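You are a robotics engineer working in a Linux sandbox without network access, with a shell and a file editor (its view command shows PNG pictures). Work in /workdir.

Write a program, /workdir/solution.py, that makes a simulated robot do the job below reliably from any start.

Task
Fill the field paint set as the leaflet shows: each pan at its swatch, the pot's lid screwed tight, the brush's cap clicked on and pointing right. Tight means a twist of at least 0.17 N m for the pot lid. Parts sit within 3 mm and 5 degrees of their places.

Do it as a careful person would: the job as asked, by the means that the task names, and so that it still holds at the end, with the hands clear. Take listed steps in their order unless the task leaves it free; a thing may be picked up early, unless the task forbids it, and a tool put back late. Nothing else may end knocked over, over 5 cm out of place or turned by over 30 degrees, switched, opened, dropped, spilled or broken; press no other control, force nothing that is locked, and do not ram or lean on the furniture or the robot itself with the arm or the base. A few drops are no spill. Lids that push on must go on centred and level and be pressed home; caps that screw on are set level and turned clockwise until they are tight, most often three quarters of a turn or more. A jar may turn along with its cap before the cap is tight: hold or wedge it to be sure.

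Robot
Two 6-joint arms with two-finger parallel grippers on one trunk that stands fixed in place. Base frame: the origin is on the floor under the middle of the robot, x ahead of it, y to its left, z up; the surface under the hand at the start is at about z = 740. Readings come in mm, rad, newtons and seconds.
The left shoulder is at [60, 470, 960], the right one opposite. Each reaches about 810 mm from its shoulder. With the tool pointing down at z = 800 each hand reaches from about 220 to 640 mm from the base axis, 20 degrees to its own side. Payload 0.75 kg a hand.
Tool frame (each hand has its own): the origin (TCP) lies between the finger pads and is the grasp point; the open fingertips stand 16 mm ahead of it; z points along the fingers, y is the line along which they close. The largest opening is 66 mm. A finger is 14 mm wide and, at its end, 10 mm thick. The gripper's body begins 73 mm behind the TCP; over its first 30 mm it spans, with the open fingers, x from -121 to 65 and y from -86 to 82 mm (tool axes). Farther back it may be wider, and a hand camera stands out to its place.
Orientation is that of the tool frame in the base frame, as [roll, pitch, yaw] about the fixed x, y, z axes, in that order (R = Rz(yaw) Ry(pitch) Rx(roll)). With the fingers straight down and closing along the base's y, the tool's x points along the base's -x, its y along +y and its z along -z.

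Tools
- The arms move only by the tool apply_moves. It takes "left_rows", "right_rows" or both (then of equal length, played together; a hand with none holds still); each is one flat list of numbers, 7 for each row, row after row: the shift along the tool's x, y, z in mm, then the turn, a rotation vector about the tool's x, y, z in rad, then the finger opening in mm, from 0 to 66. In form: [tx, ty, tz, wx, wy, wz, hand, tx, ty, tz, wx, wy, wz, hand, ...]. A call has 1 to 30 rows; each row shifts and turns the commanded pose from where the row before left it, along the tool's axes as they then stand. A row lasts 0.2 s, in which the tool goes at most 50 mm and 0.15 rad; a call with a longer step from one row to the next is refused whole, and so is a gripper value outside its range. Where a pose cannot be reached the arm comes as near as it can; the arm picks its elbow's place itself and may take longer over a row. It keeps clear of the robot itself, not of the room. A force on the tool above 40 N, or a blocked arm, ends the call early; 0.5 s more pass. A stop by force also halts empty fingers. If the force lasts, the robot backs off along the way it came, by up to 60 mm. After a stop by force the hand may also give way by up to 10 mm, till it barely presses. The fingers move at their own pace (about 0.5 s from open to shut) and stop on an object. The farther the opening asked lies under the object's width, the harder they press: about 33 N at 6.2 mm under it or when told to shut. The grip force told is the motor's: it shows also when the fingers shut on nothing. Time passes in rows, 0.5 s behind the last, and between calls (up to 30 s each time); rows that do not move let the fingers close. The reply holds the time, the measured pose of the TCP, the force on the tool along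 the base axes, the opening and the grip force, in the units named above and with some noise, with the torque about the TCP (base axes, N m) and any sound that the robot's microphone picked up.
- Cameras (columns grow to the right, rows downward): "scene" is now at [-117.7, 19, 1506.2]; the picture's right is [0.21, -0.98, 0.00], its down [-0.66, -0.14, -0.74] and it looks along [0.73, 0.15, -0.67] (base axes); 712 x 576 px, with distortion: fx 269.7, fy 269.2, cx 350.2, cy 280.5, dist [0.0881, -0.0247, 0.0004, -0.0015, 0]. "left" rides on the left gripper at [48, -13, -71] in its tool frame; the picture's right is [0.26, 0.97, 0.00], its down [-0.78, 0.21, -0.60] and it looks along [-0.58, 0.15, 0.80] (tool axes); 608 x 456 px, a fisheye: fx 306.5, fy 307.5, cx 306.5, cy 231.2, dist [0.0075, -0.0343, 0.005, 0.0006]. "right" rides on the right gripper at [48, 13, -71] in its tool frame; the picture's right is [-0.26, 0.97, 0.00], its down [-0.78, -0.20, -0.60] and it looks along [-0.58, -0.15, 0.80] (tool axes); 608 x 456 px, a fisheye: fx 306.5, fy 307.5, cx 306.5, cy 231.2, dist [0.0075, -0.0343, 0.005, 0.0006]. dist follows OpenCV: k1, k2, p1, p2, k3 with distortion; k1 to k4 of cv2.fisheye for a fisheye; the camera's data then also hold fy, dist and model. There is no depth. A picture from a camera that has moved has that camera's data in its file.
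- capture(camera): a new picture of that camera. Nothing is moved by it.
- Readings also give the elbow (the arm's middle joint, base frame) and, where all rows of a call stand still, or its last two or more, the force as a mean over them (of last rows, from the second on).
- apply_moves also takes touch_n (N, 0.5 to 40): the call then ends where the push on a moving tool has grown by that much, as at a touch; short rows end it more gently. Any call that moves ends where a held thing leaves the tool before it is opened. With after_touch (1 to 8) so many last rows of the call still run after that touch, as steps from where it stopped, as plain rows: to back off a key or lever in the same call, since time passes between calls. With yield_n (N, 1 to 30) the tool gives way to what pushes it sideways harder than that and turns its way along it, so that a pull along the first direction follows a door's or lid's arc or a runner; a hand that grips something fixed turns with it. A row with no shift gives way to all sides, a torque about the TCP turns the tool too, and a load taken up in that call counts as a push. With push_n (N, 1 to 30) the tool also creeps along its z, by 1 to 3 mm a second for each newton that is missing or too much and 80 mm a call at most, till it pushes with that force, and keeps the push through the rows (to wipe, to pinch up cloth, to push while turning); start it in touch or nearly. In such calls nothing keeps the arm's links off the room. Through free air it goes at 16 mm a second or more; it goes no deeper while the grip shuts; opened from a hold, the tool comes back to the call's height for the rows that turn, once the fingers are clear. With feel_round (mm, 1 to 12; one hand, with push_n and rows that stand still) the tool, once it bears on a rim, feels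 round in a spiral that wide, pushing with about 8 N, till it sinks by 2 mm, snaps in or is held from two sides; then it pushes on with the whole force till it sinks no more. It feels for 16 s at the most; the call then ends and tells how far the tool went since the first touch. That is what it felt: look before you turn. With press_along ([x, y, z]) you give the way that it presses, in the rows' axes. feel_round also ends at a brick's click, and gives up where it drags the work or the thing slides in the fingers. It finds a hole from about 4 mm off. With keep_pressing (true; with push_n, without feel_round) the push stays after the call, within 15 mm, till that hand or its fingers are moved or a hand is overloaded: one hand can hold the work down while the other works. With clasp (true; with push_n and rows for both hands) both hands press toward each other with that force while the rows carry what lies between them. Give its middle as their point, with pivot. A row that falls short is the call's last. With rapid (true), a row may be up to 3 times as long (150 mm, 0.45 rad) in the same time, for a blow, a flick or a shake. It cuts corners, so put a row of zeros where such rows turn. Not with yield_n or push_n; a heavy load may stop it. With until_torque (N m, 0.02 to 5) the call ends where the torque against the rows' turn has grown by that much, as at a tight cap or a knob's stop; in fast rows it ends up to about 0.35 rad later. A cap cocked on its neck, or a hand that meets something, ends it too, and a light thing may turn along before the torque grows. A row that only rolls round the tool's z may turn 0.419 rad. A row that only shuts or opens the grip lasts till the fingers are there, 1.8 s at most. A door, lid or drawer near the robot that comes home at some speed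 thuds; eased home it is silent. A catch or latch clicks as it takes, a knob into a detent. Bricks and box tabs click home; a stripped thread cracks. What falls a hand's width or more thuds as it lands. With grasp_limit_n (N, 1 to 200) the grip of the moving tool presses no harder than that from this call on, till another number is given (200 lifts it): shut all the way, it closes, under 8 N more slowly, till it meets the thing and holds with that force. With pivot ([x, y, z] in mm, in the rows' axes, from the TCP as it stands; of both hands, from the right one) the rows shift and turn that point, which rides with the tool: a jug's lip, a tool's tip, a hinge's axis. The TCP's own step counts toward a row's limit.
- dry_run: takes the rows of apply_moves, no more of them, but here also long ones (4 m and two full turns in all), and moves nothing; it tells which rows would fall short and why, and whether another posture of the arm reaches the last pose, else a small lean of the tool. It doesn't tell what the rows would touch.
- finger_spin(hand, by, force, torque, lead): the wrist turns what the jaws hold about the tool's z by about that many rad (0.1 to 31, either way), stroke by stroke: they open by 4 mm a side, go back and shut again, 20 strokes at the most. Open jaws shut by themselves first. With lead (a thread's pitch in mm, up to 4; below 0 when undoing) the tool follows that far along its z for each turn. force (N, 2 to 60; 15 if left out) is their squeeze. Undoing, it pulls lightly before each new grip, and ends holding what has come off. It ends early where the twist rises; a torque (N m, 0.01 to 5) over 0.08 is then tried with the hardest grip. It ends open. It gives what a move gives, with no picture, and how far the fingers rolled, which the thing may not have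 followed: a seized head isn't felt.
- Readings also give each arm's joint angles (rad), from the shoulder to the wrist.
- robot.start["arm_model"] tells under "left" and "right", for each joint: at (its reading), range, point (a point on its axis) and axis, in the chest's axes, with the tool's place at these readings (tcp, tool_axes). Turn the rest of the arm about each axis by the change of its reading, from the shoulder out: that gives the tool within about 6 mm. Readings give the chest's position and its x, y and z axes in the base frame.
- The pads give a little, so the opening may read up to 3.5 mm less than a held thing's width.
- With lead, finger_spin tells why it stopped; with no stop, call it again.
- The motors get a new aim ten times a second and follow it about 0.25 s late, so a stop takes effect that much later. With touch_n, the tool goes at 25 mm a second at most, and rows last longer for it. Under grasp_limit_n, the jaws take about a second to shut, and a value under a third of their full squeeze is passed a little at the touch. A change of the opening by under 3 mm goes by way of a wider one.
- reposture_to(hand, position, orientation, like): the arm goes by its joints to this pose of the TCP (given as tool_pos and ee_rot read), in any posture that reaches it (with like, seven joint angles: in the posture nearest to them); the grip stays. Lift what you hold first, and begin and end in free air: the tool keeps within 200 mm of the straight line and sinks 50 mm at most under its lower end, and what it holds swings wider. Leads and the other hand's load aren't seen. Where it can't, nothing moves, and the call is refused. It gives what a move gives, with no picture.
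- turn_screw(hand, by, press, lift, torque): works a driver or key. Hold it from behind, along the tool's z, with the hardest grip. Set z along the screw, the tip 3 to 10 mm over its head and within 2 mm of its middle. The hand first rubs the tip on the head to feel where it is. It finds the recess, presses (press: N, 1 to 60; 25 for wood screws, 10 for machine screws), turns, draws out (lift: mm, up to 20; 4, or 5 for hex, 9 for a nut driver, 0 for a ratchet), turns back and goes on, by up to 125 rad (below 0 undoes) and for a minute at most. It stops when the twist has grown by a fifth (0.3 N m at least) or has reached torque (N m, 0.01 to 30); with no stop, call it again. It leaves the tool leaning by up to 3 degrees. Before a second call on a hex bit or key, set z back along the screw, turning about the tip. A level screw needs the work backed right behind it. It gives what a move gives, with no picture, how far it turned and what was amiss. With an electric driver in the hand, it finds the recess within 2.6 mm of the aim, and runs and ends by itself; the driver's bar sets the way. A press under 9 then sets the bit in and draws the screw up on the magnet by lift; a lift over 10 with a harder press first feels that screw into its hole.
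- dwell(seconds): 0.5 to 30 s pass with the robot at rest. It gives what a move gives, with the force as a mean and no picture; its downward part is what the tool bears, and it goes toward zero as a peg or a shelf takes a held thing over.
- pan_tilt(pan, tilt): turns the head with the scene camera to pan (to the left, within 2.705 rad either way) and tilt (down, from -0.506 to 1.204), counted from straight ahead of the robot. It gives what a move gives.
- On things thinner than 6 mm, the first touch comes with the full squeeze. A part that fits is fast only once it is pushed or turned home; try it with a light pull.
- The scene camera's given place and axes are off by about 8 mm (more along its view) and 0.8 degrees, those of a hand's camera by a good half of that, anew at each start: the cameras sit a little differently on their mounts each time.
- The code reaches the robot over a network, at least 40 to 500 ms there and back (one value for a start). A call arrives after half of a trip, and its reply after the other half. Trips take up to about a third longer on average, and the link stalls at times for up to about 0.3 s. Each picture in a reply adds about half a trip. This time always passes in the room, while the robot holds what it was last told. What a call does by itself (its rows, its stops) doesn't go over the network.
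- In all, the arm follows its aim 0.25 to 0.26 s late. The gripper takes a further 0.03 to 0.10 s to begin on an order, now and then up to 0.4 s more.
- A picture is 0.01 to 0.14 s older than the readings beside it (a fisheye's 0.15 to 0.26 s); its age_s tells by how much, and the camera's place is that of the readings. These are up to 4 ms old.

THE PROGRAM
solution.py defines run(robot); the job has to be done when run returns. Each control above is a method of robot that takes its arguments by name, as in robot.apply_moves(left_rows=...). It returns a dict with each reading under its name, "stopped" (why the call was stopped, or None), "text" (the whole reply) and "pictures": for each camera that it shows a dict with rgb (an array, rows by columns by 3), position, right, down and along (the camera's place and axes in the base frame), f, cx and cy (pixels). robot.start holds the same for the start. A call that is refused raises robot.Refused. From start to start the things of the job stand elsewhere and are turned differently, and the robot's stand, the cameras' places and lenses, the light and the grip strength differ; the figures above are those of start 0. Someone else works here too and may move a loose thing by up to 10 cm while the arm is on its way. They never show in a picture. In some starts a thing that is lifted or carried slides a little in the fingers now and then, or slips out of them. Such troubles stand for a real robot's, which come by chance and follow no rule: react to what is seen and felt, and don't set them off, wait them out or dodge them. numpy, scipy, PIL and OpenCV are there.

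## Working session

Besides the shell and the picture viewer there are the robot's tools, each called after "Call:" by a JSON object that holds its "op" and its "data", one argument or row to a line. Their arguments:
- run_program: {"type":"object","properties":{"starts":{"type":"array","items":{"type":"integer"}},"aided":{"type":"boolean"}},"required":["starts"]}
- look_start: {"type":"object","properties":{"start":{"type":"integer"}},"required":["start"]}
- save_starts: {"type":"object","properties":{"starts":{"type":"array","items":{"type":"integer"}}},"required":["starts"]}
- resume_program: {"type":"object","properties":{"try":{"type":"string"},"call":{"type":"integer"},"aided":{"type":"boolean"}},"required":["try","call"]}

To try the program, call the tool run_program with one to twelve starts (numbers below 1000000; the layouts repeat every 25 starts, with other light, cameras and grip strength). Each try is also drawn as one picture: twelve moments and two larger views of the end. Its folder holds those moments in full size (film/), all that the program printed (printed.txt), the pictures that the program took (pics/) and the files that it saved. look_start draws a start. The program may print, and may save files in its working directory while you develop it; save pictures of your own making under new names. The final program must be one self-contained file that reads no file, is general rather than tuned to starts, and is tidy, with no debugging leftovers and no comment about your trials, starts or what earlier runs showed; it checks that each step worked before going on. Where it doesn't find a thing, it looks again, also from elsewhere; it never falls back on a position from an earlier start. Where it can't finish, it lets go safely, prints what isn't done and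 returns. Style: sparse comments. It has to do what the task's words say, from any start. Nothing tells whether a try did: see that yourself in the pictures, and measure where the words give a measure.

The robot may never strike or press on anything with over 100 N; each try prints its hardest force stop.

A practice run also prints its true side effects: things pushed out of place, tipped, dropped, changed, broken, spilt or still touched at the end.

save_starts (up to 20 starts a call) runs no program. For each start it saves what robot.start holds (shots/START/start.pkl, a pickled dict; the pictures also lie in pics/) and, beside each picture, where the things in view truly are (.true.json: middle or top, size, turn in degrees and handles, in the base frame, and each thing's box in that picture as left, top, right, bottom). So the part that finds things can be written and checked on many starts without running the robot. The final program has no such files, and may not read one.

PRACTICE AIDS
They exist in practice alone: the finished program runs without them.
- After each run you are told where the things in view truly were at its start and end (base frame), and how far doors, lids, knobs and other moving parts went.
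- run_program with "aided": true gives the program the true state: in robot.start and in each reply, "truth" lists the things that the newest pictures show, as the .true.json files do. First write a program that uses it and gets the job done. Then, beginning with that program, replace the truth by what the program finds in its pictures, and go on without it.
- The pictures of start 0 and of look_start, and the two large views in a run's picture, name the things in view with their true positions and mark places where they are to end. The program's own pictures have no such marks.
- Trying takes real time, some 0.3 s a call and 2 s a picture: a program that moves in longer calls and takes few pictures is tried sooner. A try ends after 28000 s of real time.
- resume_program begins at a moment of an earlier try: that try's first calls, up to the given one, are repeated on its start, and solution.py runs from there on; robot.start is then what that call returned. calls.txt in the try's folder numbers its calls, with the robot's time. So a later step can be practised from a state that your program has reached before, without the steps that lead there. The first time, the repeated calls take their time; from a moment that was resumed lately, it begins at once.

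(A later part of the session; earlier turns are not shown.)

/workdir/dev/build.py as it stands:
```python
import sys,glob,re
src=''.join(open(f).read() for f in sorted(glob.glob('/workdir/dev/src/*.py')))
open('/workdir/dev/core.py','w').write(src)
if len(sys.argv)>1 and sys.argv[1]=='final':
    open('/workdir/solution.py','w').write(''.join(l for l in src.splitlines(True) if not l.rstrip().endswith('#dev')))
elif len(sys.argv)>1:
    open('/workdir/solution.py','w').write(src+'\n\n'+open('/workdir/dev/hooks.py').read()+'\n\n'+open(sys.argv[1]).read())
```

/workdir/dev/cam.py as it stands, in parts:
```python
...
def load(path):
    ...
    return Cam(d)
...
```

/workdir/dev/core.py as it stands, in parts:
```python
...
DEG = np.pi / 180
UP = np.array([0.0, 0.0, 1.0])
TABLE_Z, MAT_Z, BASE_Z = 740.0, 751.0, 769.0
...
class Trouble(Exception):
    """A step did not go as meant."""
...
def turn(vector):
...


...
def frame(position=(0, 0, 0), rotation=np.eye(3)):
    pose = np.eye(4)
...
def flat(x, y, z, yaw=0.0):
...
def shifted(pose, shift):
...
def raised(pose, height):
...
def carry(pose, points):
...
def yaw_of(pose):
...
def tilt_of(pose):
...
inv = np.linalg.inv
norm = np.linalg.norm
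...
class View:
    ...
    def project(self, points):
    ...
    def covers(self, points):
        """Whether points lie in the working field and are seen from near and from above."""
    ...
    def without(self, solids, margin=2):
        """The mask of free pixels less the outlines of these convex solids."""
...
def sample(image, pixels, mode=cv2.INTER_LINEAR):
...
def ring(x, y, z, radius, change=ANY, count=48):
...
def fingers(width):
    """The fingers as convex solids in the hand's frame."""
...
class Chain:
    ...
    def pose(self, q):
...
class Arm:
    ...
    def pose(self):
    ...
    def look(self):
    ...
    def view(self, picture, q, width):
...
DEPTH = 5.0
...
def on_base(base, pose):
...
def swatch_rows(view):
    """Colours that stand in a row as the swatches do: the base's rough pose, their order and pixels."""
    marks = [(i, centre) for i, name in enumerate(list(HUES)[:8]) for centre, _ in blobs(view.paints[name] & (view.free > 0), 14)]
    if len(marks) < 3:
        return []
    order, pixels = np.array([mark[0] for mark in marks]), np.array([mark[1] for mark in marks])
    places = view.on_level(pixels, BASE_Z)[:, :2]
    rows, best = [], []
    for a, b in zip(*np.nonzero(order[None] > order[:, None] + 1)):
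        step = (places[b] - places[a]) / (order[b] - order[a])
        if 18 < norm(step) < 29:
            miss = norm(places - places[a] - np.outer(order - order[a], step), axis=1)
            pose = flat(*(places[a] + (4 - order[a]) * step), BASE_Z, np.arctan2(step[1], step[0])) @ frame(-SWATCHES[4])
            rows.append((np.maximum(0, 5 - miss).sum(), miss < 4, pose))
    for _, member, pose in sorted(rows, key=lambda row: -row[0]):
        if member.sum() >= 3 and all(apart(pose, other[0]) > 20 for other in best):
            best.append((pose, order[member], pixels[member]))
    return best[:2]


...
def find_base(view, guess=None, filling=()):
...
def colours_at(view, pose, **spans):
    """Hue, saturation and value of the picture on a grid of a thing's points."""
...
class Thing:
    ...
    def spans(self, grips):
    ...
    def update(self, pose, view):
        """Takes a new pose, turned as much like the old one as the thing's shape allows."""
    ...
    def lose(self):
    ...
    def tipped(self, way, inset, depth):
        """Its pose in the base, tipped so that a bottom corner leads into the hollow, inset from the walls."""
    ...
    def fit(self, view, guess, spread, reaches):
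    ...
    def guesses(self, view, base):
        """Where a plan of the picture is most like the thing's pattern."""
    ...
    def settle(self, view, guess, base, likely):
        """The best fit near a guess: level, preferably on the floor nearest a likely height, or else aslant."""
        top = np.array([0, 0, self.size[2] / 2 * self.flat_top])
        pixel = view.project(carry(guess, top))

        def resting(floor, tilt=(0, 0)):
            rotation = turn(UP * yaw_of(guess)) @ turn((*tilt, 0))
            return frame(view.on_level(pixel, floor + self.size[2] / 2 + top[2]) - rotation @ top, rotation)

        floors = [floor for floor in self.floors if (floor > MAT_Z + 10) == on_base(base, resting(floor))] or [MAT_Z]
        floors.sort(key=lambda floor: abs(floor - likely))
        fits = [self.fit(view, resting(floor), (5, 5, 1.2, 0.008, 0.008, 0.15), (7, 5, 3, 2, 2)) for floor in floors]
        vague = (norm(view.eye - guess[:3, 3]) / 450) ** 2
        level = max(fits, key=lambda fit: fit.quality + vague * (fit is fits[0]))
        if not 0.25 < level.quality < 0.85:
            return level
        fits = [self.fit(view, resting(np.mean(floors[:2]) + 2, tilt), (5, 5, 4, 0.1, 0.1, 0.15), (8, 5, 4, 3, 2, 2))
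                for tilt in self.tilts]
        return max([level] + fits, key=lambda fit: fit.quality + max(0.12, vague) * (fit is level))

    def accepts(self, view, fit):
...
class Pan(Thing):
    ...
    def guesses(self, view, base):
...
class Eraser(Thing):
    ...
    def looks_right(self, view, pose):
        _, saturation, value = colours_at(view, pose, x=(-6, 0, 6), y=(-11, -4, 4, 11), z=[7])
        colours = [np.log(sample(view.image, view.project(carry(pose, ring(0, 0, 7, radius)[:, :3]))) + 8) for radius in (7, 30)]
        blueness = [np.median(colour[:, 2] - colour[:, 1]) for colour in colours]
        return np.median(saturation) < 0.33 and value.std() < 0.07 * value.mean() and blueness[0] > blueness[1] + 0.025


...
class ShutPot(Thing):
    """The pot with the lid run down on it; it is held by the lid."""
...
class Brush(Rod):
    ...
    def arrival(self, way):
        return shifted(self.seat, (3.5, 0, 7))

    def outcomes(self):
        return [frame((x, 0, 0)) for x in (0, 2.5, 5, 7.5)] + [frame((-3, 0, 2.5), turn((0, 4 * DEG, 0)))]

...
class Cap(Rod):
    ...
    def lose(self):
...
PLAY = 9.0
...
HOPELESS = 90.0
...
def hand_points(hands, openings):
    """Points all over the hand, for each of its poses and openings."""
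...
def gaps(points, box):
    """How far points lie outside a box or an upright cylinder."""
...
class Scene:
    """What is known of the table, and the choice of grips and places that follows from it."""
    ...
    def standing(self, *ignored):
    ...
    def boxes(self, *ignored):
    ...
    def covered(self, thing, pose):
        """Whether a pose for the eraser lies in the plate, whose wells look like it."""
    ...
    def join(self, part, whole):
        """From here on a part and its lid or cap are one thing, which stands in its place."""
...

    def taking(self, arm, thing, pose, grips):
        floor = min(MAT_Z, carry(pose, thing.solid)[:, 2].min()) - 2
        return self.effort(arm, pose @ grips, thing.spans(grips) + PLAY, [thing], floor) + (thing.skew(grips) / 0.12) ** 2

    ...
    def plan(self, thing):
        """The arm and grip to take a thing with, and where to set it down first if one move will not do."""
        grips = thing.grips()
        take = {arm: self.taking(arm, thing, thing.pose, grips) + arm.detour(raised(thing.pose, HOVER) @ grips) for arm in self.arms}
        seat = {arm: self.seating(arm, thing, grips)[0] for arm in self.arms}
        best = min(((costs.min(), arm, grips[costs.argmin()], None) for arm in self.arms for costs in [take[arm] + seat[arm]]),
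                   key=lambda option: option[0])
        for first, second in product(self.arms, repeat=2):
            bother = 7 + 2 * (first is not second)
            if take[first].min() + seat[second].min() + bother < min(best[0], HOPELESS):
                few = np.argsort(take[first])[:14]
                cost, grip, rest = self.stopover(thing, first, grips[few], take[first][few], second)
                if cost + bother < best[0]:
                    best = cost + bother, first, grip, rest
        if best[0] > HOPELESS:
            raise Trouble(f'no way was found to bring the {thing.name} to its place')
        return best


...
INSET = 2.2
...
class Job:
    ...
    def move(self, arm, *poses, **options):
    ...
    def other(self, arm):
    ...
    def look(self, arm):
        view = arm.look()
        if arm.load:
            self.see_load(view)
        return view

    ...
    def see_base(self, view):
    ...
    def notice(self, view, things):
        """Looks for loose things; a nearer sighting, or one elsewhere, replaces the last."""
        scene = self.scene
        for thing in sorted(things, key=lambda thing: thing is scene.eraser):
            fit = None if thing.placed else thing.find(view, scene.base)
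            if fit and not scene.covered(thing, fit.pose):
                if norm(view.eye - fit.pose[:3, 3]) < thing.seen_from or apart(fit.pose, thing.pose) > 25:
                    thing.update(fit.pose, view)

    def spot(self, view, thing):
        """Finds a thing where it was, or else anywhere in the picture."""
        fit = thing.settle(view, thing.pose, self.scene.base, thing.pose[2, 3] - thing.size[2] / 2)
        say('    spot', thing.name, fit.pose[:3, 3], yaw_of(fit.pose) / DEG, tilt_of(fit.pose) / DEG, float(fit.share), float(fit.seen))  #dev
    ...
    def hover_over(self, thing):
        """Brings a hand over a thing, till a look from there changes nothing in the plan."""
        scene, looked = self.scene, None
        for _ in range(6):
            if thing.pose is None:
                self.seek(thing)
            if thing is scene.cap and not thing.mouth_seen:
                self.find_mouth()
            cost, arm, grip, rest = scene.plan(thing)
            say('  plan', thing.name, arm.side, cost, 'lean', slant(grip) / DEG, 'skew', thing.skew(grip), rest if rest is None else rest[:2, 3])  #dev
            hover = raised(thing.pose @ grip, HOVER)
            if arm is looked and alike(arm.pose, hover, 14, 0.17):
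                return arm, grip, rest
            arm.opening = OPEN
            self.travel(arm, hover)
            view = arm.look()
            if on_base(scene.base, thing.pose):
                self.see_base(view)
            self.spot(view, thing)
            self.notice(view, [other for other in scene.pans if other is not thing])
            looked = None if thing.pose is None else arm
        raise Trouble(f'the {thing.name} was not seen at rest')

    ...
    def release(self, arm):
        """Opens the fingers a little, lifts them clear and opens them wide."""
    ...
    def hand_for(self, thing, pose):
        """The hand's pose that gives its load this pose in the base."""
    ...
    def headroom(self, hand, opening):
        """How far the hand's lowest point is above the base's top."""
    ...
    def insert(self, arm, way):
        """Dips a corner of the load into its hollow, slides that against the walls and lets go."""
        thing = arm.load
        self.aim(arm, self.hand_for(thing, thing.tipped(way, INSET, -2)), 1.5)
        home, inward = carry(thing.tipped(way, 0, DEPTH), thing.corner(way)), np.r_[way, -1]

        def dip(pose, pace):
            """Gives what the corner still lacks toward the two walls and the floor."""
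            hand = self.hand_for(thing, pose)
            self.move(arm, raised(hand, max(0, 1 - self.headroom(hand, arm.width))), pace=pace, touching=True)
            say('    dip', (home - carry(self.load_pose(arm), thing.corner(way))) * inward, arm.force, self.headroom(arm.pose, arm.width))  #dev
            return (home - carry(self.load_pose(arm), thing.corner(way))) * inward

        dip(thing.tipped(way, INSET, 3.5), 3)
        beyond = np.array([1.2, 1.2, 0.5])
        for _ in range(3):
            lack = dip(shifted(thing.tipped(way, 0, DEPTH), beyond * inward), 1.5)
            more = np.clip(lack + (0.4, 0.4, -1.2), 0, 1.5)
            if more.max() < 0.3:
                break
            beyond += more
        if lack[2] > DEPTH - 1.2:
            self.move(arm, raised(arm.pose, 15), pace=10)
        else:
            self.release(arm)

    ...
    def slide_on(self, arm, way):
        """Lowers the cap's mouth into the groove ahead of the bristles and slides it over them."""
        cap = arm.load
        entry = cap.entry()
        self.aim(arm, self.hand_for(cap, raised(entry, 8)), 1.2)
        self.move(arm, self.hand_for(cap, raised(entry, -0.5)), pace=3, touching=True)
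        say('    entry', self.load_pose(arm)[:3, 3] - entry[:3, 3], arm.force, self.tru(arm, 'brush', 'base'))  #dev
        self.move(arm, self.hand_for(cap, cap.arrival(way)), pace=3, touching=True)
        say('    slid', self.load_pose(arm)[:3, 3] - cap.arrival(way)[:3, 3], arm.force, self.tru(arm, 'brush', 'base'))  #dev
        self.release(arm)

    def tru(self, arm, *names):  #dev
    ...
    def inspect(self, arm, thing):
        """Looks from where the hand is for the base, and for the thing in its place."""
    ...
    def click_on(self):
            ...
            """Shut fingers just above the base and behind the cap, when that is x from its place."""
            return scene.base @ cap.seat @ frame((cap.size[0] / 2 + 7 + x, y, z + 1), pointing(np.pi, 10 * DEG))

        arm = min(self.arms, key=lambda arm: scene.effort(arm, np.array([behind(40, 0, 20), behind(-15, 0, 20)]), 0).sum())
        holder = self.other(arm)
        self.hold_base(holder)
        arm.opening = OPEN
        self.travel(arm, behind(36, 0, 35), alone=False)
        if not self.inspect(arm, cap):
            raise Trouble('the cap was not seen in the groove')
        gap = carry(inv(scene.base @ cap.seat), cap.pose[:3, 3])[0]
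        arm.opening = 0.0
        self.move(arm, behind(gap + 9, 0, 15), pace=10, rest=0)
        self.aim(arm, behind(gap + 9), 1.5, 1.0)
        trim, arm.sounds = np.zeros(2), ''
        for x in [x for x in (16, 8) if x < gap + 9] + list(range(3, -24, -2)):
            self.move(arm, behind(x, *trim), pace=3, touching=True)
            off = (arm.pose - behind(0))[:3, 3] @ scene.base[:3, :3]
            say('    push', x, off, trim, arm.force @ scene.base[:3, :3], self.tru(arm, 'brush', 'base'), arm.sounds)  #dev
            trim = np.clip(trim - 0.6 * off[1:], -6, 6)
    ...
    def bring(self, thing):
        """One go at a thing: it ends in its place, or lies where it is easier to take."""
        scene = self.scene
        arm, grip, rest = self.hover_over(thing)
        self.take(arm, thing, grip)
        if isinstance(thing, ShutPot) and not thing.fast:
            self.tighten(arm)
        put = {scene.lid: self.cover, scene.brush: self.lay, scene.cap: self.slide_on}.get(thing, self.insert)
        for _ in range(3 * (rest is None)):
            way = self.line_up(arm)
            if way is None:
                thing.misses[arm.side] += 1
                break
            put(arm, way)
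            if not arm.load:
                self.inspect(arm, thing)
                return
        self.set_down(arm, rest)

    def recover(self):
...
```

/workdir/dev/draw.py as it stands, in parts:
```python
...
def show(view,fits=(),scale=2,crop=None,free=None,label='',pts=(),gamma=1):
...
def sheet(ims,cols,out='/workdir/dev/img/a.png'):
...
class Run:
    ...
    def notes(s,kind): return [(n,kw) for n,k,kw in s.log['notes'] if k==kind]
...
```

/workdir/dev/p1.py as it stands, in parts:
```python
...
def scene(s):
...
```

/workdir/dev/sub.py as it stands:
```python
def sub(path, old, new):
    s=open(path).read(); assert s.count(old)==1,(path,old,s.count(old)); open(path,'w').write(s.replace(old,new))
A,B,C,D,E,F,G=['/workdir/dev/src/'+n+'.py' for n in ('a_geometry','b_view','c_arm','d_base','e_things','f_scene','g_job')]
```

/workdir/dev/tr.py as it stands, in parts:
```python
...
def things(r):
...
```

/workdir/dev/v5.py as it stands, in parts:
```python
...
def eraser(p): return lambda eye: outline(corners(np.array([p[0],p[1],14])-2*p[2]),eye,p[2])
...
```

View /workdir/dev/img/a.png

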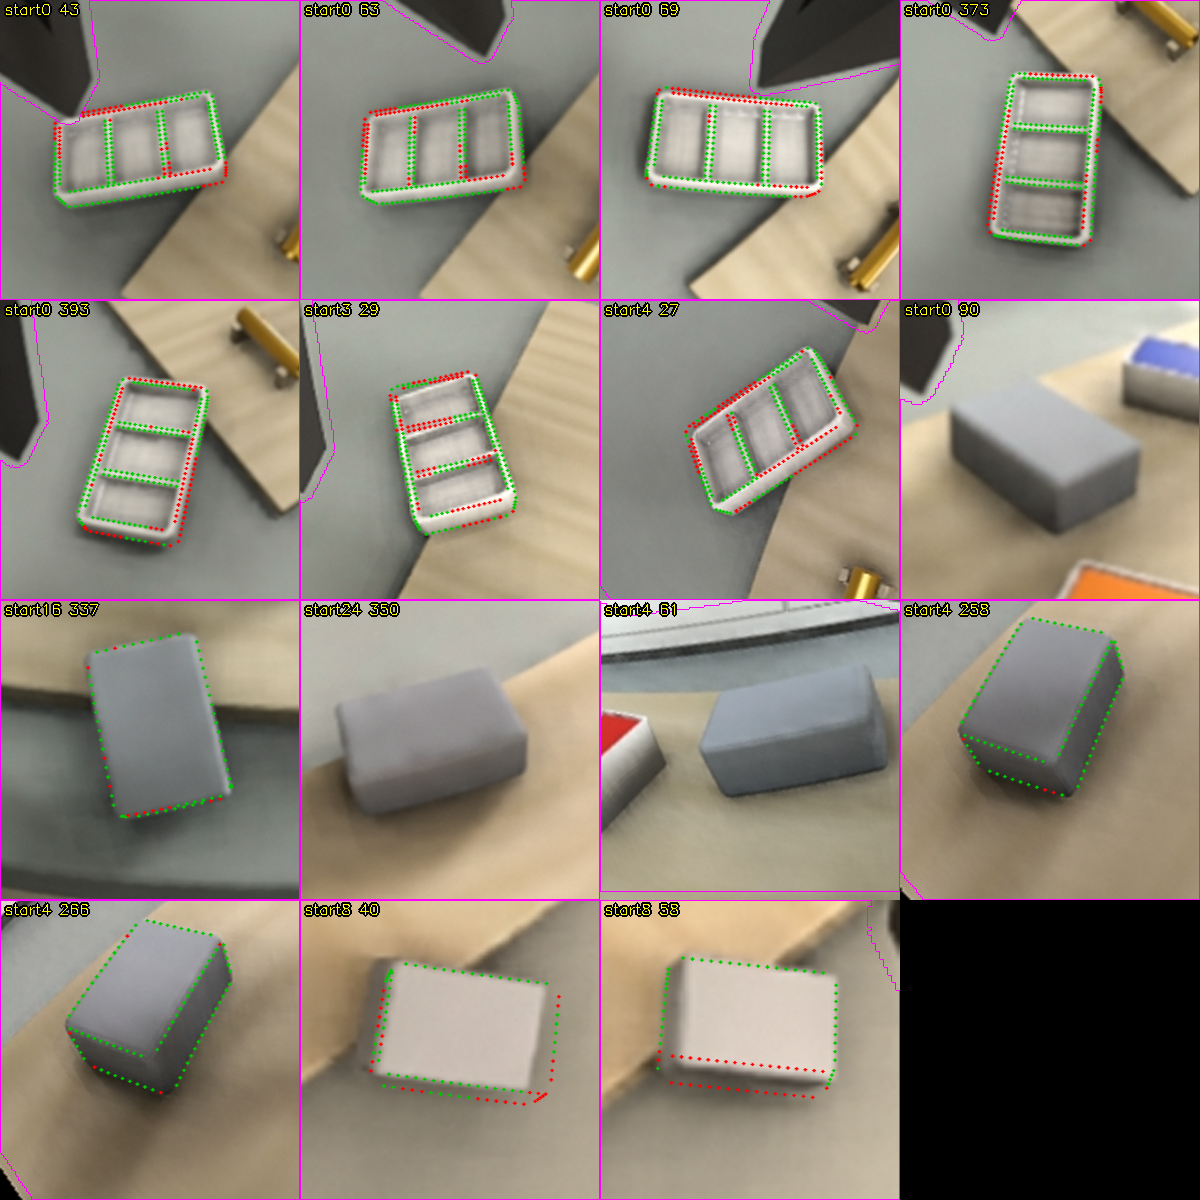

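```bash
cd /workdir/dev; export OMP_NUM_THREADS=1 OPENBLAS_NUM_THREADS=1; python3 - <<'E'
from sub import *
sub(E,"""        return max([level] + fits, key=lambda fit: fit.quality + max(0.12, vague) * (fit is level))
""","""        favour = max(0.12, vague * self.accepts(view, level))
        return max([level] + fits, key=lambda fit: fit.quality + favour * (fit is level))
""")
E
python3 build.py; cat > d3.py <<'E'
from tr import *
# every eraser candidate with a good fit: true or false, and its looks
rows=[]
for a in sys.argv[1:]:
  for d in sorted(glob.glob(f'/workdir/runs/{a}*')):
    R=Run(d.split('/')[-1]);th=Eraser();k=0
    for n in sorted(R.views):
        if n not in R.files: continue
        T=things(R.log['calls'][n-1][2])
        if 'paint set base' not in T or 'grey eraser' not in T: continue
        b=T['paint set base'];B=flat(*b['centre'][:2],769,b['yaw']*DEG);t=T['grey eraser']
        if t['centre'][2]>775: break
        v=R.view(n,True)
        if v.width<60: continue
        for g in th.guesses(v,B):
            f=th.settle(v,g,B,751);p=f.pose
            if not(f.share>.72 and f.share*f.seen>.62 and v.covers(p[:3,3])): continue
            _,s,val=colours_at(v,p,x=(-6,0,6),y=(-11,-4,4,11),z=[7])
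            c=[np.log(sample(v.image,v.project(carry(p,ring(0,0,7,r)[:,:3])))+8) for r in(7,30)];bl=[np.median(x[:,2]-x[:,1]) for x in c]
            near=min(T.values(),key=lambda o:norm(np.array(o['centre'][:2])-p[:2,3]))
            rows.append((d[-11:],n,norm(p[:2,3]-t['centre'][:2])<22,float(f.share),float(f.quality),float(np.median(s)),float(val.std()/val.mean()),float(bl[0]-bl[1]),t['centre'][2],int(tilt_of(p)/DEG),int(norm(v.eye-p[:3,3])),near['name'].split()[-1],int(norm(np.array(near['centre'][:2])-p[:2,3]))))
pickle.dump(rows,open(f'er_{sys.argv[1]}.pkl','wb'))
E
(timeout 560 python3 d3.py 025_start1 025_start0 024 & timeout 560 python3 d3.py 025_start2 025_start3 025_start4 025_start8 023; wait); python3 - <<'E'
import pickle,glob,numpy as np
rows=sum((pickle.load(open(f,'rb')) for f in glob.glob('/workdir/dev/er_*.pkl')),[])
T=[r for r in rows if r[2]];F=[r for r in rows if not r[2]]
np.set_printoptions(precision=3,suppress=True)
print(len(T),len(F))
A=np.array([r[3:8] for r in T]);print(np.percentile(A,[0,5,25,50,75,95,100],axis=0))
print('table',sorted(round(r[7],3) for r in T if r[8]<756))
for r in F:
    if r[5]<.33: print(*[round(x,3) if isinstance(x,float) else x for x in r])
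E
```

```text
101 195
[[0.728 0.583 0.006 0.003 0.055]
 [0.784 0.661 0.012 0.004 0.062]
 [0.85  0.749 0.034 0.008 0.074]
 [0.924 0.809 0.044 0.016 0.124]
 [0.965 0.846 0.085 0.033 0.19 ]
 [1.    0.916 0.114 0.131 0.199]
 [1.    0.941 0.116 0.271 0.208]]
table [0.058, 0.06, 0.062, 0.064, 0.064, 0.064, 0.065, 0.066, 0.068, 0.071, 0.072, 0.072, 0.072, 0.072, 0.072, 0.074, 0.074, 0.074, 0.074, 0.075, 0.075, 0.076, 0.076, 0.077, 0.077, 0.078, 0.078, 0.079, 0.079, 0.079, 0.087, 0.091, 0.092, 0.098, 0.113, 0.117, 0.126, 0.128, 0.13]
025_start13 3 False 0.932 0.849 0.102 0.051 0.002 747.0 10 260 plate 5
025_start13 3 False 0.73 0.666 0.108 0.041 0.148 747.0 0 254 plate 21
025_start13 5 False 0.726 0.512 0.301 0.023 0.006 747.0 25 283 brush 47
025_start13 13 False 0.824 0.758 0.1 0.054 0.108 747.0 0 259 plate 21
025_start13 27 False 0.753 0.72 0.091 0.045 0.005 747.0 33 222 plate 2
025_start13 27 False 0.865 0.726 0.098 0.044 0.141 747.0 11 207 plate 26
025_start13 27 False 0.925 0.81 0.089 0.073 0.004 747.0 21 247 plate 35
025_start13 29 False 0.761 0.583 0.105 0.044 0.004 747.0 0 269 plate 10
025_start13 29 False 0.826 0.734 0.105 0.103 0.138 747.0 27 266 plate 33
025_start13 29 False 0.761 0.728 0.106 0.109 0.133 747.0 24 271 plate 16
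025_start13 225 False 0.823 0.77 0.099 0.18 0.137 747.0 15 142 plate 16
025_start13 227 False 0.775 0.604 0.032 0.05 0.184 747.0 0 231 plate 17
025_start13 227 False 0.986 0.934 0.06 0.052 0.04 747.0 8 216 plate 10
025_start13 227 False 0.871 0.78 0.066 0.102 0.133 747.0 0 222 plate 34
025_start13 229 False 1.0 0.879 0.099 0.046 0.15 747.0 0 225 plate 20
025_start13 231 False 0.887 0.806 0.084 0.073 0.05 747.0 21 270 plate 12
025_start13 231 False 0.887 0.81 0.086 0.05 0.142 747.0 12 256 plate 41
025_start13 231 False 0.75 0.678 0.077 0.042 0.143 747.0 0 288 plate 15
025_start13 239 False 0.757 0.692 0.073 0.071 0.137 747.0 0 302 plate 36
025_start13 243 False 0.762 0.677 0.084 0.037 0.031 747.0 0 261 plate 12
025_start13 243 False 0.924 0.836 0.08 0.044 0.056 747.0 9 276 plate 14
025_start13 243 False 0.838 0.688 0.092 0.057 0.145 747.0 12 237 plate 43
025_start16 20 False 0.903 0.826 0.314 0.129 0.042 755.0 20 185 pan 81
025_start16 27 False 0.811 0.696 0.15 0.056 0.009 755.0 0 249 plate 10
025_start16 27 False 0.804 0.686 0.158 0.079 0.02 755.0 20 239 plate 22
025_start16 29 False 0.875 0.744 0.162 0.048 0.005 755.0 0 253 plate 16
025_start16 29 False 0.839 0.747 0.162 0.093 0.011 755.0 24 266 plate 25
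025_start16 122 False 0.793 0.714 0.163 0.072 0.014 755.0 14 181 plate 8
025_start16 144 False 0.787 0.634 0.326 0.03 0.02 755.0 6 177 brush 35
025_start18 3 False 0.757 0.489 0.23 0.03 0.001 758.0 23 255 brush 52
025_start18 3 False 0.892 0.821 0.307 0.091 0.018 758.0 20 226 base 33
025_start18 9 False 0.935 0.759 0.25 0.164 0.061 758.0 19 185 base 79
025_start18 13 False 0.8 0.658 0.297 0.244 -0.025 758.0 23 209 base 41
025_start18 35 False 0.785 0.615 0.018 0.093 0.004 758.0 0 238 plate 6
025_start18 38 False 0.886 0.523 0.235 0.012 -0.078 758.0 26 284 lid 50
/025_start0 45 False 0.98 0.928 0.065 0.091 0.003 758.0 25 257 plate 6
/025_start0 45 False 0.959 0.789 0.069 0.14 0.01 758.0 14 249 plate 19
/025_start0 63 False 0.742 0.686 0.073 0.102 0.002 758.0 24 266 plate 5
/025_start0 69 False 0.804 0.708 0.068 0.054 0.007 758.0 6 249 plate 17
/025_start0 69 False 0.848 0.73 0.068 0.074 0.002 758.0 12 230 plate 13
/024_start0 5 False 0.774 0.549 0.265 0.016 0.012 758.0 24 293 brush 47
/024_start0 47 False 0.919 0.778 0.069 0.045 0.002 758.0 30 251 plate 5
/024_start0 47 False 0.87 0.761 0.071 0.119 0.01 758.0 23 258 plate 17
024_start13 3 False 0.959 0.81 0.101 0.096 0.015 747.0 11 252 plate 5
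024_start13 3 False 0.946 0.827 0.104 0.026 0.154 747.0 18 258 plate 20
024_start13 5 False 0.79 0.524 0.301 0.023 0.003 747.0 26 284 brush 47
024_start13 13 False 0.866 0.738 0.093 0.456 -0.003 747.0 21 261 plate 6
024_start13 13 False 0.797 0.715 0.099 0.047 0.105 747.0 0 259 plate 20
024_start13 27 False 0.941 0.807 0.088 0.068 0.006 747.0 19 246 plate 34
024_start13 27 False 0.75 0.618 0.087 0.054 0.004 747.0 0 231 plate 5
024_start13 27 False 0.902 0.742 0.098 0.053 0.142 747.0 11 207 plate 26
024_start13 31 False 0.892 0.723 0.103 0.059 0.024 747.0 17 254 plate 36
024_start13 31 False 0.793 0.71 0.103 0.039 0.121 747.0 10 273 plate 13
024_start13 91 False 0.919 0.795 0.261 0.032 -0.131 747.0 40 253 pan 22
024_start13 96 False 0.902 0.783 0.106 0.102 0.029 747.0 5 195 plate 36
024_start13 96 False 0.739 0.563 0.105 0.082 0.003 747.0 0 198 plate 12
/024_start4 3 False 0.762 0.747 0.282 0.17 0.039 758.0 10 213 base 74
/024_start4 3 False 0.838 0.768 0.289 0.16 0.017 758.0 31 220 base 54
/024_start4 5 False 0.838 0.757 0.321 0.139 0.026 758.0 14 236 base 73
/024_start4 5 False 0.912 0.845 0.322 0.145 0.017 758.0 23 238 base 54
/024_start4 5 False 0.968 0.867 0.293 0.118 0.001 758.0 18 246 base 36
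/024_start4 9 False 0.75 0.656 0.295 0.174 0.011 758.0 10 210 base 53
/024_start4 9 False 0.762 0.635 0.312 0.157 -0.002 758.0 7 222 base 37
/024_start4 13 False 0.887 0.79 0.294 0.203 0.022 758.0 11 177 base 53
/024_start4 13 False 0.79 0.747 0.29 0.159 0.031 758.0 14 186 base 35
/024_start4 16 False 0.887 0.781 0.275 0.111 -0.0 758.0 19 254 base 32
/024_start4 16 False 0.75 0.716 0.256 0.102 0.003 758.0 10 257 base 33
/024_start4 18 False 0.772 0.641 0.305 0.108 -0.004 758.0 4 209 base 89
/024_start4 18 False 0.743 0.63 0.3 0.094 0.011 758.0 24 193 base 69
/024_start4 18 False 0.824 0.717 0.318 0.178 0.011 758.0 27 200 base 49
/024_start4 27 False 0.87 0.776 0.049 0.111 0.007 758.0 17 277 plate 15
/024_start4 55 False 0.837 0.727 0.053 0.074 0.002 758.0 12 263 plate 7
/024_start4 55 False 0.761 0.672 0.05 0.079 0.013 758.0 0 272 plate 35
/024_start4 57 False 0.891 0.796 0.042 0.131 0.01 758.0 24 285 plate 2
/024_start4 57 False 0.887 0.806 0.044 0.3 0.02 758.0 23 304 plate 32
/024_start4 59 False 0.851 0.794 0.043 0.101 0.008 758.0 12 214 plate 12
/024_start4 59 False 0.77 0.716 0.05 0.124 0.03 758.0 0 225 plate 39
025_start24 18 False 0.728 0.615 0.284 0.037 0.004 758.0 36 248 brush 40
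025_start24 39 False 0.743 0.66 0.099 0.044 0.006 758.0 21 209 plate 1
025_start24 39 False 0.757 0.696 0.098 0.042 0.142 758.0 0 225 plate 26
025_start24 39 False 0.848 0.732 0.094 0.102 0.146 758.0 20 212 plate 25
025_start24 57 False 0.903 0.794 0.113 0.103 0.021 758.0 26 183 plate 30
025_start24 57 False 0.757 0.644 0.142 0.06 -0.015 758.0 0 174 plate 4
025_start24 124 False 0.878 0.749 0.097 0.127 0.149 758.0 14 220 plate 26
025_start24 201 False 0.784 0.68 0.092 0.069 0.119 758.0 6 191 plate 31
025_start24 201 False 0.772 0.658 0.09 0.101 0.054 758.0 23 191 plate 3
025_start24 201 False 0.739 0.665 0.088 0.042 0.002 758.0 8 215 plate 27
025_start24 273 False 0.871 0.775 0.121 0.123 0.127 758.0 18 148 plate 26
/025_start3 5 False 0.783 0.555 0.264 0.027 0.017 758.0 27 287 brush 49
/025_start3 7 False 0.739 0.665 0.264 0.026 0.008 758.0 45 300 cap 30
/025_start3 20 False 0.871 0.822 0.315 0.119 0.048 758.0 21 187 base 77
/025_start3 27 False 0.8 0.731 0.069 0.122 0.015 758.0 16 254 plate 26
/025_start3 29 False 0.887 0.831 0.074 0.067 0.007 758.0 15 265 plate 8
/025_start3 29 False 0.88 0.775 0.074 0.044 0.012 758.0 25 277 plate 20
/025_start3 49 False 0.912 0.773 0.069 0.068 0.002 758.0 24 231 plate 26
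/025_start3 49 False 0.871 0.798 0.064 0.047 0.01 758.0 17 238 plate 2
/025_start3 49 False 0.88 0.742 0.057 0.051 0.014 758.0 17 227 plate 24
/025_start4 3 False 0.875 0.773 0.288 0.152 0.039 758.0 9 214 base 74
/025_start4 3 False 0.963 0.772 0.25 0.119 0.002 758.0 8 240 base 47
/025_start4 5 False 0.912 0.834 0.33 0.152 0.017 758.0 23 239 base 54
/025_start4 5 False 0.952 0.89 0.293 0.111 0.018 758.0 19 246 base 37
/025_start4 9 False 0.8 0.676 0.295 0.171 0.006 758.0 9 208 base 52
/025_start4 13 False 0.959 0.715 0.287 0.111 0.021 758.0 17 206 base 89
/025_start4 13 False 0.887 0.798 0.275 0.092 0.023 758.0 18 195 base 68
/025_start4 16 False 0.838 0.743 0.231 0.129 0.065 758.0 26 236 base 81
/025_start4 16 False 0.938 0.885 0.262 0.078 0.033 758.0 10 245 base 44
/025_start4 16 False 0.952 0.803 0.268 0.095 0.001 758.0 16 254 base 32
/025_start4 16 False 0.952 0.815 0.258 0.1 -0.005 758.0 24 260 base 34
/025_start4 18 False 0.743 0.644 0.302 0.101 0.012 758.0 25 192 base 69
/025_start4 24 False 0.75 0.705 0.271 0.125 -0.001 758.0 11 189 base 45
/025_start4 27 False 0.774 0.697 0.047 0.098 0.011 758.0 24 269 plate 14
/025_start4 33 False 0.844 0.749 0.038 0.094 0.013 758.0 15 226 plate 44
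/025_start4 33 False 0.967 0.909 0.039 0.109 0.002 758.0 22 237 plate 19
/025_start4 35 False 0.923 0.822 0.043 0.092 0.006 758.0 21 249 plate 18
/025_start4 53 False 0.859 0.758 0.045 0.081 0.004 758.0 31 265 plate 17
/025_start4 53 False 0.848 0.748 0.042 0.061 0.007 758.0 3 262 plate 3
/025_start4 182 False 0.739 0.649 0.324 0.138 -0.013 758.0 25 131 base 36
/025_start4 220 False 0.77 0.701 0.306 0.129 -0.001 758.0 7 125 pan 18
/025_start8 33 False 0.952 0.828 0.069 0.056 0.026 755.0 0 222 plate 28
/025_start8 49 False 0.912 0.828 0.075 0.062 0.023 755.0 22 284 plate 19
/025_start8 49 False 0.877 0.788 0.071 0.055 0.043 755.0 26 300 plate 19
/023_start0 43 False 0.73 0.626 0.074 0.071 0.011 758.0 0 264 plate 21
/023_start0 47 False 0.859 0.763 0.071 0.112 0.009 758.0 24 259 plate 17
/023_start0 207 False 0.886 0.785 0.308 0.083 0.024 758.0 26 142 base 35
023_start13 3 False 0.905 0.852 0.102 0.051 0.002 747.0 11 260 plate 5
023_start13 3 False 0.73 0.66 0.108 0.039 0.146 747.0 0 255 plate 21
023_start13 13 False 0.784 0.703 0.099 0.057 0.091 747.0 0 259 plate 20
023_start13 27 False 0.829 0.741 0.091 0.097 0.01 747.0 0 244 plate 35
023_start13 27 False 0.827 0.753 0.087 0.056 0.003 747.0 12 227 plate 5
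023_start13 27 False 0.868 0.732 0.093 0.105 0.142 747.0 0 222 plate 20
023_start13 31 False 0.75 0.716 0.104 0.06 0.129 747.0 30 259 plate 34
023_start13 31 False 0.815 0.73 0.104 0.035 0.121 747.0 9 274 plate 13
023_start16 20 False 0.865 0.81 0.316 0.135 0.031 755.0 20 186 pan 82
023_start16 27 False 0.838 0.691 0.15 0.062 0.012 755.0 0 247 plate 10
023_start16 27 False 0.739 0.669 0.162 0.09 0.013 755.0 25 240 plate 22
023_start16 29 False 0.863 0.611 0.158 0.043 0.016 755.0 0 270 plate 27
023_start16 29 False 0.825 0.729 0.161 0.054 0.006 755.0 0 252 plate 16
023_start16 370 False 0.891 0.776 0.097 0.008 0.008 755.0 7 267 plate 6
023_start16 370 False 0.815 0.733 0.141 0.024 0.137 755.0 14 270 plate 29
023_start16 370 False 0.77 0.678 0.149 0.046 0.017 755.0 0 261 plate 24
023_start16 376 False 0.827 0.782 0.177 0.049 0.121 755.0 0 219 plate 34
023_start16 382 False 0.811 0.627 0.144 0.027 0.019 755.0 0 290 plate 24
023_start16 382 False 0.761 0.652 0.135 0.028 0.015 755.0 13 291 plate 1
/023_start3 5 False 0.839 0.624 0.26 0.02 0.017 758.0 25 289 brush 50
/023_start3 20 False 0.762 0.69 0.311 0.114 0.026 758.0 8 189 base 80
/023_start3 27 False 0.826 0.78 0.07 0.13 0.017 758.0 9 258 plate 26
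/023_start3 29 False 0.837 0.749 0.077 0.132 0.003 758.0 32 272 plate 4
/023_start3 29 False 0.887 0.838 0.073 0.059 0.014 758.0 14 274 plate 20
/023_start3 35 False 0.891 0.805 0.071 0.095 0.013 758.0 19 211 plate 25
/023_start3 35 False 0.77 0.656 0.06 0.05 0.01 758.0 0 222 plate 6
/023_start3 100 False 0.875 0.809 0.304 0.392 0.033 758.0 20 112 pan 56
/023_start4 3 False 0.863 0.751 0.289 0.132 0.039 758.0 8 214 base 74
/023_start4 3 False 0.85 0.759 0.285 0.163 0.029 758.0 7 221 base 54
/023_start4 5 False 0.925 0.854 0.325 0.16 0.019 758.0 23 239 base 54
/023_start4 5 False 0.938 0.828 0.315 0.133 -0.003 758.0 28 244 base 38
/023_start4 9 False 0.775 0.654 0.295 0.218 0.025 758.0 9 199 base 72
/023_start4 9 False 0.762 0.663 0.292 0.184 0.002 758.0 10 209 base 53
/023_start4 9 False 0.787 0.636 0.308 0.187 -0.006 758.0 9 222 base 37
/023_start4 13 False 0.875 0.798 0.29 0.197 0.021 758.0 11 177 base 53
/023_start4 13 False 0.838 0.763 0.299 0.112 0.016 758.0 34 182 base 37
/023_start4 16 False 0.9 0.776 0.26 0.08 0.05 758.0 11 240 base 60
/023_start4 16 False 0.762 0.723 0.262 0.094 0.01 758.0 13 245 base 45
/023_start4 16 False 0.871 0.811 0.277 0.12 -0.01 758.0 18 254 base 31
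/023_start4 16 False 0.952 0.87 0.262 0.103 -0.004 758.0 24 261 base 34
/023_start4 18 False 0.742 0.669 0.29 0.109 0.027 758.0 17 190 base 71
/023_start4 24 False 0.738 0.704 0.292 0.154 -0.018 758.0 8 196 base 31
/023_start4 27 False 0.742 0.661 0.049 0.077 0.011 758.0 20 268 plate 14
/023_start4 27 False 0.793 0.702 0.053 0.131 0.01 758.0 6 269 plate 38
/023_start4 31 False 0.866 0.664 0.041 0.035 0.01 758.0 0 308 plate 9
/023_start4 33 False 0.983 0.922 0.041 0.109 0.003 758.0 21 238 plate 20
/023_start4 35 False 0.981 0.894 0.041 0.083 0.009 758.0 26 249 plate 19
/023_start4 53 False 0.77 0.698 0.041 0.083 0.007 758.0 25 274 plate 9
/023_start4 53 False 0.824 0.739 0.044 0.072 0.009 758.0 27 266 plate 17
/023_start4 53 False 0.783 0.679 0.039 0.046 0.013 758.0 0 289 plate 33
/023_start4 84 False 0.774 0.594 0.181 0.022 -0.081 758.0 26 246 pan 32
/023_start4 204 False 0.812 0.748 0.308 0.148 -0.024 758.0 15 119 pan 21
/023_start8 27 False 0.761 0.73 0.102 0.078 0.002 755.0 14 254 plate 7
/023_start8 33 False 0.903 0.809 0.067 0.056 0.022 755.0 0 222 plate 28
/023_start8 49 False 0.863 0.804 0.075 0.062 0.021 755.0 22 284 plate 19
/023_start8 49 False 0.863 0.778 0.081 0.047 0.013 755.0 24 272 plate 42
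/023_start8 53 False 0.838 0.794 0.086 0.065 0.009 755.0 0 226 plate 29
```

```bash
cd /workdir/runs; grep -H "slipped\|not made out in" */log.txt | cut -c1-140 | tail -20; grep -l -i "slip\|slid" */*.txt | grep -v log.txt | head; ls 025_start16; grep -h "held \[" 02[345]*/log.txt | awk '{gsub(/[\[\]]/," "); d=sqrt($4*$4+$5*$5+$6*$6); if(d>4) print}' | cut -c1-120 | head -20
```

```text
016_start4/log.txt: 76  272s   TROUBLE the lid was not made out in the hand
021_start4/log.txt: 50  265s   TROUBLE the pot slipped from the hand
calls.txt
film
film.png
log.pkl
log.txt
pics
printed.txt
solution.py
 54  302s     held  -2.52  0.64  3.98   -0.11 -3.32 -0.37  0.80 1.00 54
 52  308s     held  -4.65  0.43  5.12   0.48 0.79 1.19  0.77 1.00 52
108  518s     held  -3.52  0.3   2.42    0.1  -2.75 -0.38  1.00 1.00 108
 83  435s     held  -0.35  0.52  4.04   -0.01  1.26 -0.09  0.99 0.47 83
400 1663s     held   2.1  -0.38 -3.43   -0.03  0.5  -0.01  0.98 0.53 400
```

```bash
cd /workdir/dev; export OMP_NUM_THREADS=1 OPENBLAS_NUM_THREADS=1; grep -n "" ../runs/021_start4/log.txt | sed -n '8,30p' | cut -c1-150; timeout 100 python3 tr.py 021_start4 46 53 water | cut -c1-200; grep -h -i "leaves\|left the\|slip" ../runs/*/calls.txt ../runs/*/log.txt | cut -c1-160 | head
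```

```text
8: 40  209s   plan pot right 2.13 lean 0.00 skew 0.00 None
9: 42  231s     spot pot [ 353.5  -283.22  772.03] 8.15 0.38 0.86 1.00
10: 42  240s   plan pot right 0.26 lean 0.00 skew 0.00 None
11: 44  248s     at grip [-0.58  0.25  0.08] -0.08 [0.2 0.8 1.8]
12: 45  249s     width 38.00 42.00
13: 47  255s     held [0.15 0.11 0.04] [0.35 0.05 0.01] 0.92 0.73 47
14: 49  262s     held [ 0.08  0.03 -0.  ] [0.08 0.11 0.01] 0.96 0.73 49
15: 49  262s     base [356.19 -91.96 768.88] 92.68 0.23 0.90 203
16: 50  265s   TROUBLE the pot slipped from the hand
17: 52  269s   seek pot
18: 54  274s     base [356.03 -91.67 768.78] 92.66 0.17 0.87 479
19: 54  283s   plan pot right 2.24 lean 0.00 skew 0.00 None
20: 56  294s     base [356.17 -91.76 769.06] 92.67 0.26 0.82 223
21: 56  295s     spot pot [380.2  -14.69 784.28] 1.93 0.32 0.95 1.00
22: 56  306s   plan pot right 0.29 lean 0.00 skew 0.00 None
23: 58  316s     at grip [-0.7   0.16  0.12] -0.11 [0.8 0.8 1.6]
24: 59  318s     width 38.10 42.00
25: 61  323s     held [0.11 0.14 0.1 ] [ 0.3  -0.36  0.01] 0.92 0.73 61
26: 63  328s     held [-0.    0.    0.03] [ 0.11 -0.14  0.01] 0.92 0.73 63
27: 63  328s     base [355.99 -91.68 769.2 ] 92.74 0.22 0.98 179
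28: 64  331s     aim [ 0.28 -0.01  0.82] [-0.09 -0.09  0.15]
29: 65  334s     dip [2.33 0.91 3.13] [0.2 1.1 1. ] 18.88
30: 66  338s     dip [0.88 0.05 5.09] [ 3.7  6.8 -1.9] 16.96
46 apply r 8 [351.8, -276.4, 811.9] 38.0 [0.1, -0.7, -2.7] water [ 348. -279.  795.] y-38 t0  
47 captu r 0 None None None water [ 348. -279.  795.] y-38 t0  
48 apply r 19 [372.5, -10.4, 827.0] 38.0 [-2.2, -4.9, 0.3] water [370. -13. 811.] y-43 t6  
49 captu r 0 None None None water [370. -13. 811.] y-43 t6  
50 apply r 7 [374.5, -7.4, 811.0] 36.3 [1.3, 2.3, 5.4] water [371. -10. 784.] y-44 t0  
51 apply r 2 [373.4, -7.6, 809.1] 42.4 [1.2, 1.7, 0.3] water [371. -10. 784.] y-44 t0  
52 apply r 7 [373.2, -7.5, 844.2] 42.4 [0.5, -1.0, -2.4] water [371. -10. 784.] y-44 t0  
53 apply r 14 [336.5, -57.7, 908.4] 66.1 [3.5, 5.6, -0.5] water [371. -10. 784.] y-44 t0  
135  420s STOPPED apply_moves stopped in row 3 (left hand): the held thing left the tool; the commanded pose is now the measured one
135  420s   TROUBLE the left arm was stopped: stopped in row 3 (left hand): the held thing left the tool; the commanded pose is now the measured one
 50  265s   TROUBLE the pot slipped from the hand
360 1188s STOPPED apply_moves stopped in row 19 (left hand): the held thing left the tool; the commanded pose is now the measured one
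360 1188s     twist 0.35 turned 1.44 dz -8.71 [-0.3  0.6 -0.3] [-0.01 -0.01 -0.02] pot [417.0, -89.0, 849.0] y170 t42 | lid [416.0, -100.0, 861.0] y-7 t42 ['sto
362 1195s   TROUBLE the right arm was stopped: stopped in row 19 (left hand): the held thing left the tool; the commanded pose is now the measured one
387 1296s STOPPED apply_moves stopped in row 13 (left hand): the held thing left the tool; the commanded pose is now the measured one
387 1296s     twist 0.35 turned 0.92 dz -10.71 [ 1.4 -0.5 -1.5] [ 0.02  0.06 -0.02] pot [415.0, -89.0, 849.0] y-166 t43 | lid [414.0, -100.0, 861.0] y17 t43 ['s
389 1305s   TROUBLE the right arm was stopped: stopped in row 13 (left hand): the held thing left the tool; the commanded pose is now the measured one
440 1523s STOPPED apply_moves stopped in row 13 (left hand): the held thing left the tool; the commanded pose is now the measured one
```

```bash
cd /workdir/dev; export OMP_NUM_THREADS=1 OPENBLAS_NUM_THREADS=1; python3 - <<'E'
from sub import *
sub(G,'''        def dip(pose, pace):
            """Gives what the corner still lacks toward the two walls and the floor."""
            hand = self.hand_for(thing, pose)
            self.move(arm, raised(hand, max(0, 1 - self.headroom(hand, arm.width))), pace=pace, touching=True)
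''','''        def dip(pose, beyond, pace):
            """Presses on beyond a pose. Gives what the corner then lacks toward the two walls and the floor."""
            hand = self.hand_for(thing, pose)
            hand = raised(hand, max(0, 1 - self.headroom(hand, arm.width)))
            self.move(arm, shifted(hand, self.scene.base[:3, :3] @ (beyond * inward)), pace=pace, touching=True)
''')
sub(G,'''        dip(thing.tipped(way, INSET, 3.5), 3)
        beyond = np.array([1.2, 1.2, 0.5])
        for _ in range(3):
            lack = dip(shifted(thing.tipped(way, 0, DEPTH), beyond * inward), 1.5)
''','''        for press in (0, 2):
            if dip(thing.tipped(way, INSET, 3.5), UP * press, 3)[2] < 2.6:
                break
        beyond = np.array([1.2, 1.2, 2.3 + press / 2])
        for _ in range(3):
            lack = dip(thing.tipped(way, 0, DEPTH), beyond, 1.5)
''')
sub(G,"if lack[2] > DEPTH - 1.2:","if lack[2] > 2.8:")
sub(G,'''            cost, arm, grip, rest = scene.plan(thing)
''','''            cost, arm, grip, rest = scene.plan(thing)
            if cost > HOPELESS:
                thing.lose()
                raise Trouble(f'no way was found to bring the {thing.name} to its place')
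''')
sub(F,'''        if best[0] > HOPELESS:
            raise Trouble(f'no way was found to bring the {thing.name} to its place')
        return best
''','''        return best
''')
sub(F,'''        """The arm and grip to take a thing with, and where to set it down first if one move will not do."""
        grips = thing.grips()
''','''        """The cost, arm and grip of taking a thing, and where to set it down first if one move will not do."""
        grips = self.grips(thing)
''')
sub(F,'''    def taking(self, arm''','''    def grips(self, thing):
        """A thing's grips; on the base, they are made so shallow that the fingertips stay above that."""
        grips = thing.grips()
        hands = thing.pose @ grips
        if on_base(self.base, thing.pose):
            hands[:, 2, 3] += np.clip(-gaps(hand_points(hands, thing.spans(grips) + PLAY), self.boxes()[0]).min(-1), 0, 4.5)
        return inv(thing.pose) @ hands

    def taking(self, arm''')
sub(E,"return [frame((x, 0, 0)) for x in (0, 2.5, 5, 7.5)] + [frame((-3, 0, 2.5), turn((0, 4 * DEG, 0)))]","return [frame((x, 0, 0)) for x in np.arange(-5, 11, 2.5)]")
sub(E,"return shifted(self.seat, (3.5, 0, 7))","return shifted(self.seat, (4, 0, 7))")
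sub(E,"np.median(saturation) < 0.33 and value.std() < 0.07 * value.mean() and blueness[0] > blueness[1] + 0.025","np.median(saturation) < 0.28 and value.std() < 0.07 * value.mean() and blueness[0] > blueness[1] + 0.035")
sub(G,'''                    thing.update(fit.pose, view)

    def spot''','''                    thing.update(fit.pose, view)
        if scene.eraser in scene.standing() and scene.covered(scene.eraser, scene.eraser.pose):
            scene.eraser.lose()

    def spot''')
sub(G,'''        view = arm.look()
        view.free, free = view.without([carry(thing.pose, thing.solid)], 4), view.free
        found = self.see_base(view)
''','''        view, other = arm.look(), self.other(arm)
        view.free = free = view.without([carry(other.pose, part) for part in fingers(other.width)], 8)
        view.free = view.without([carry(thing.pose, thing.solid)], 4)
        found = self.see_base(view)
''')
sub(G,'''        if not self.inspect(arm, cap):
            raise Trouble('the cap was not seen in the groove')
''','''        self.inspect(arm, cap)
        if not cap.placed:
            raise Trouble('the cap was not seen in the groove')
''')
sub(G,'''arm.force, self.tru(arm, 'brush', 'base'))  #dev
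        self.release(arm)

    def tru(''','''arm.force, self.tru(arm, 'brush', 'base'))  #dev
        self.release(arm)
        cap.placed = True

    def tru(''')
sub(G,'''            if not arm.load:
                self.inspect(arm, thing)
                return
''','''            if not arm.load:
                if not thing.placed:
                    self.inspect(arm, thing)
                return
''')
E
python3 build.py; cat > t30.py <<'E'
from tr import *
import core
ims=[]
for nm,n in (('025_start18',476),('025_start24',572),('025_start18',486),('025_start24',582)):
    R=Run(nm);v=R.view(n);st=[kw for m,kw in R.notes('scene') if m<=n][-1]
    s=Scene([]);s.base=st['base'];s.pot=s.join(s.pot,ShutPot())
    for t in s.things: t.__dict__.update(st['things'][t.name])
    g=[kw for m,kw in R.notes('go') if m<=n and kw['side']!=v.arm.side][-1];o=R.arms[g['side']];op=o.chain.pose(g['q']+g['offset'])
    guess=flat(*s.base[:2,3],BASE_Z,yaw_of(s.base));fill=[t for t in s.standing() if t.placed]
    for k in (0,1):
        if k: v.free=v.without([carry(op,part) for part in fingers(0)],8)
        f=find_base(v,guess,fill);print(nm,n,k,f is not None,v.last_base.share,v.last_base.support,v.last_base.pose[:3,3],s.base[:3,3])
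    ims.append(show(v,[v.last_base],scale=1))
sheet(ims,2)
E
timeout 200 python3 t30.py
```

```text
025_start18 476 0 False 0.5659050966608085 322 [388.28  -4.36 768.77] [390.17  -4.67 769.64]
025_start18 476 1 False 0.562610229276896 319 [388.32  -3.96 768.61] [390.17  -4.67 769.64]
025_start24 572 0 False 0.5588752196836555 318 [385.01  -4.35 768.63] [383.67  -4.53 770.46]
025_start24 572 1 False 0.5620567375886525 317 [385.04  -3.88 768.48] [383.67  -4.53 770.46]
025_start18 486 0 True 0.625 355 [389.44  -6.42 769.04] [389.44  -6.44 769.07]
025_start18 486 1 True 0.5904255319148937 333 [389.46  -6.19 768.92] [389.44  -6.44 769.07]
025_start24 582 0 True 0.6171328671328671 353 [385.52  -5.11 768.95] [385.48  -5.49 769.14]
025_start24 582 1 True 0.5967741935483871 333 [385.61  -4.87 768.78] [385.48  -5.49 769.14]
```

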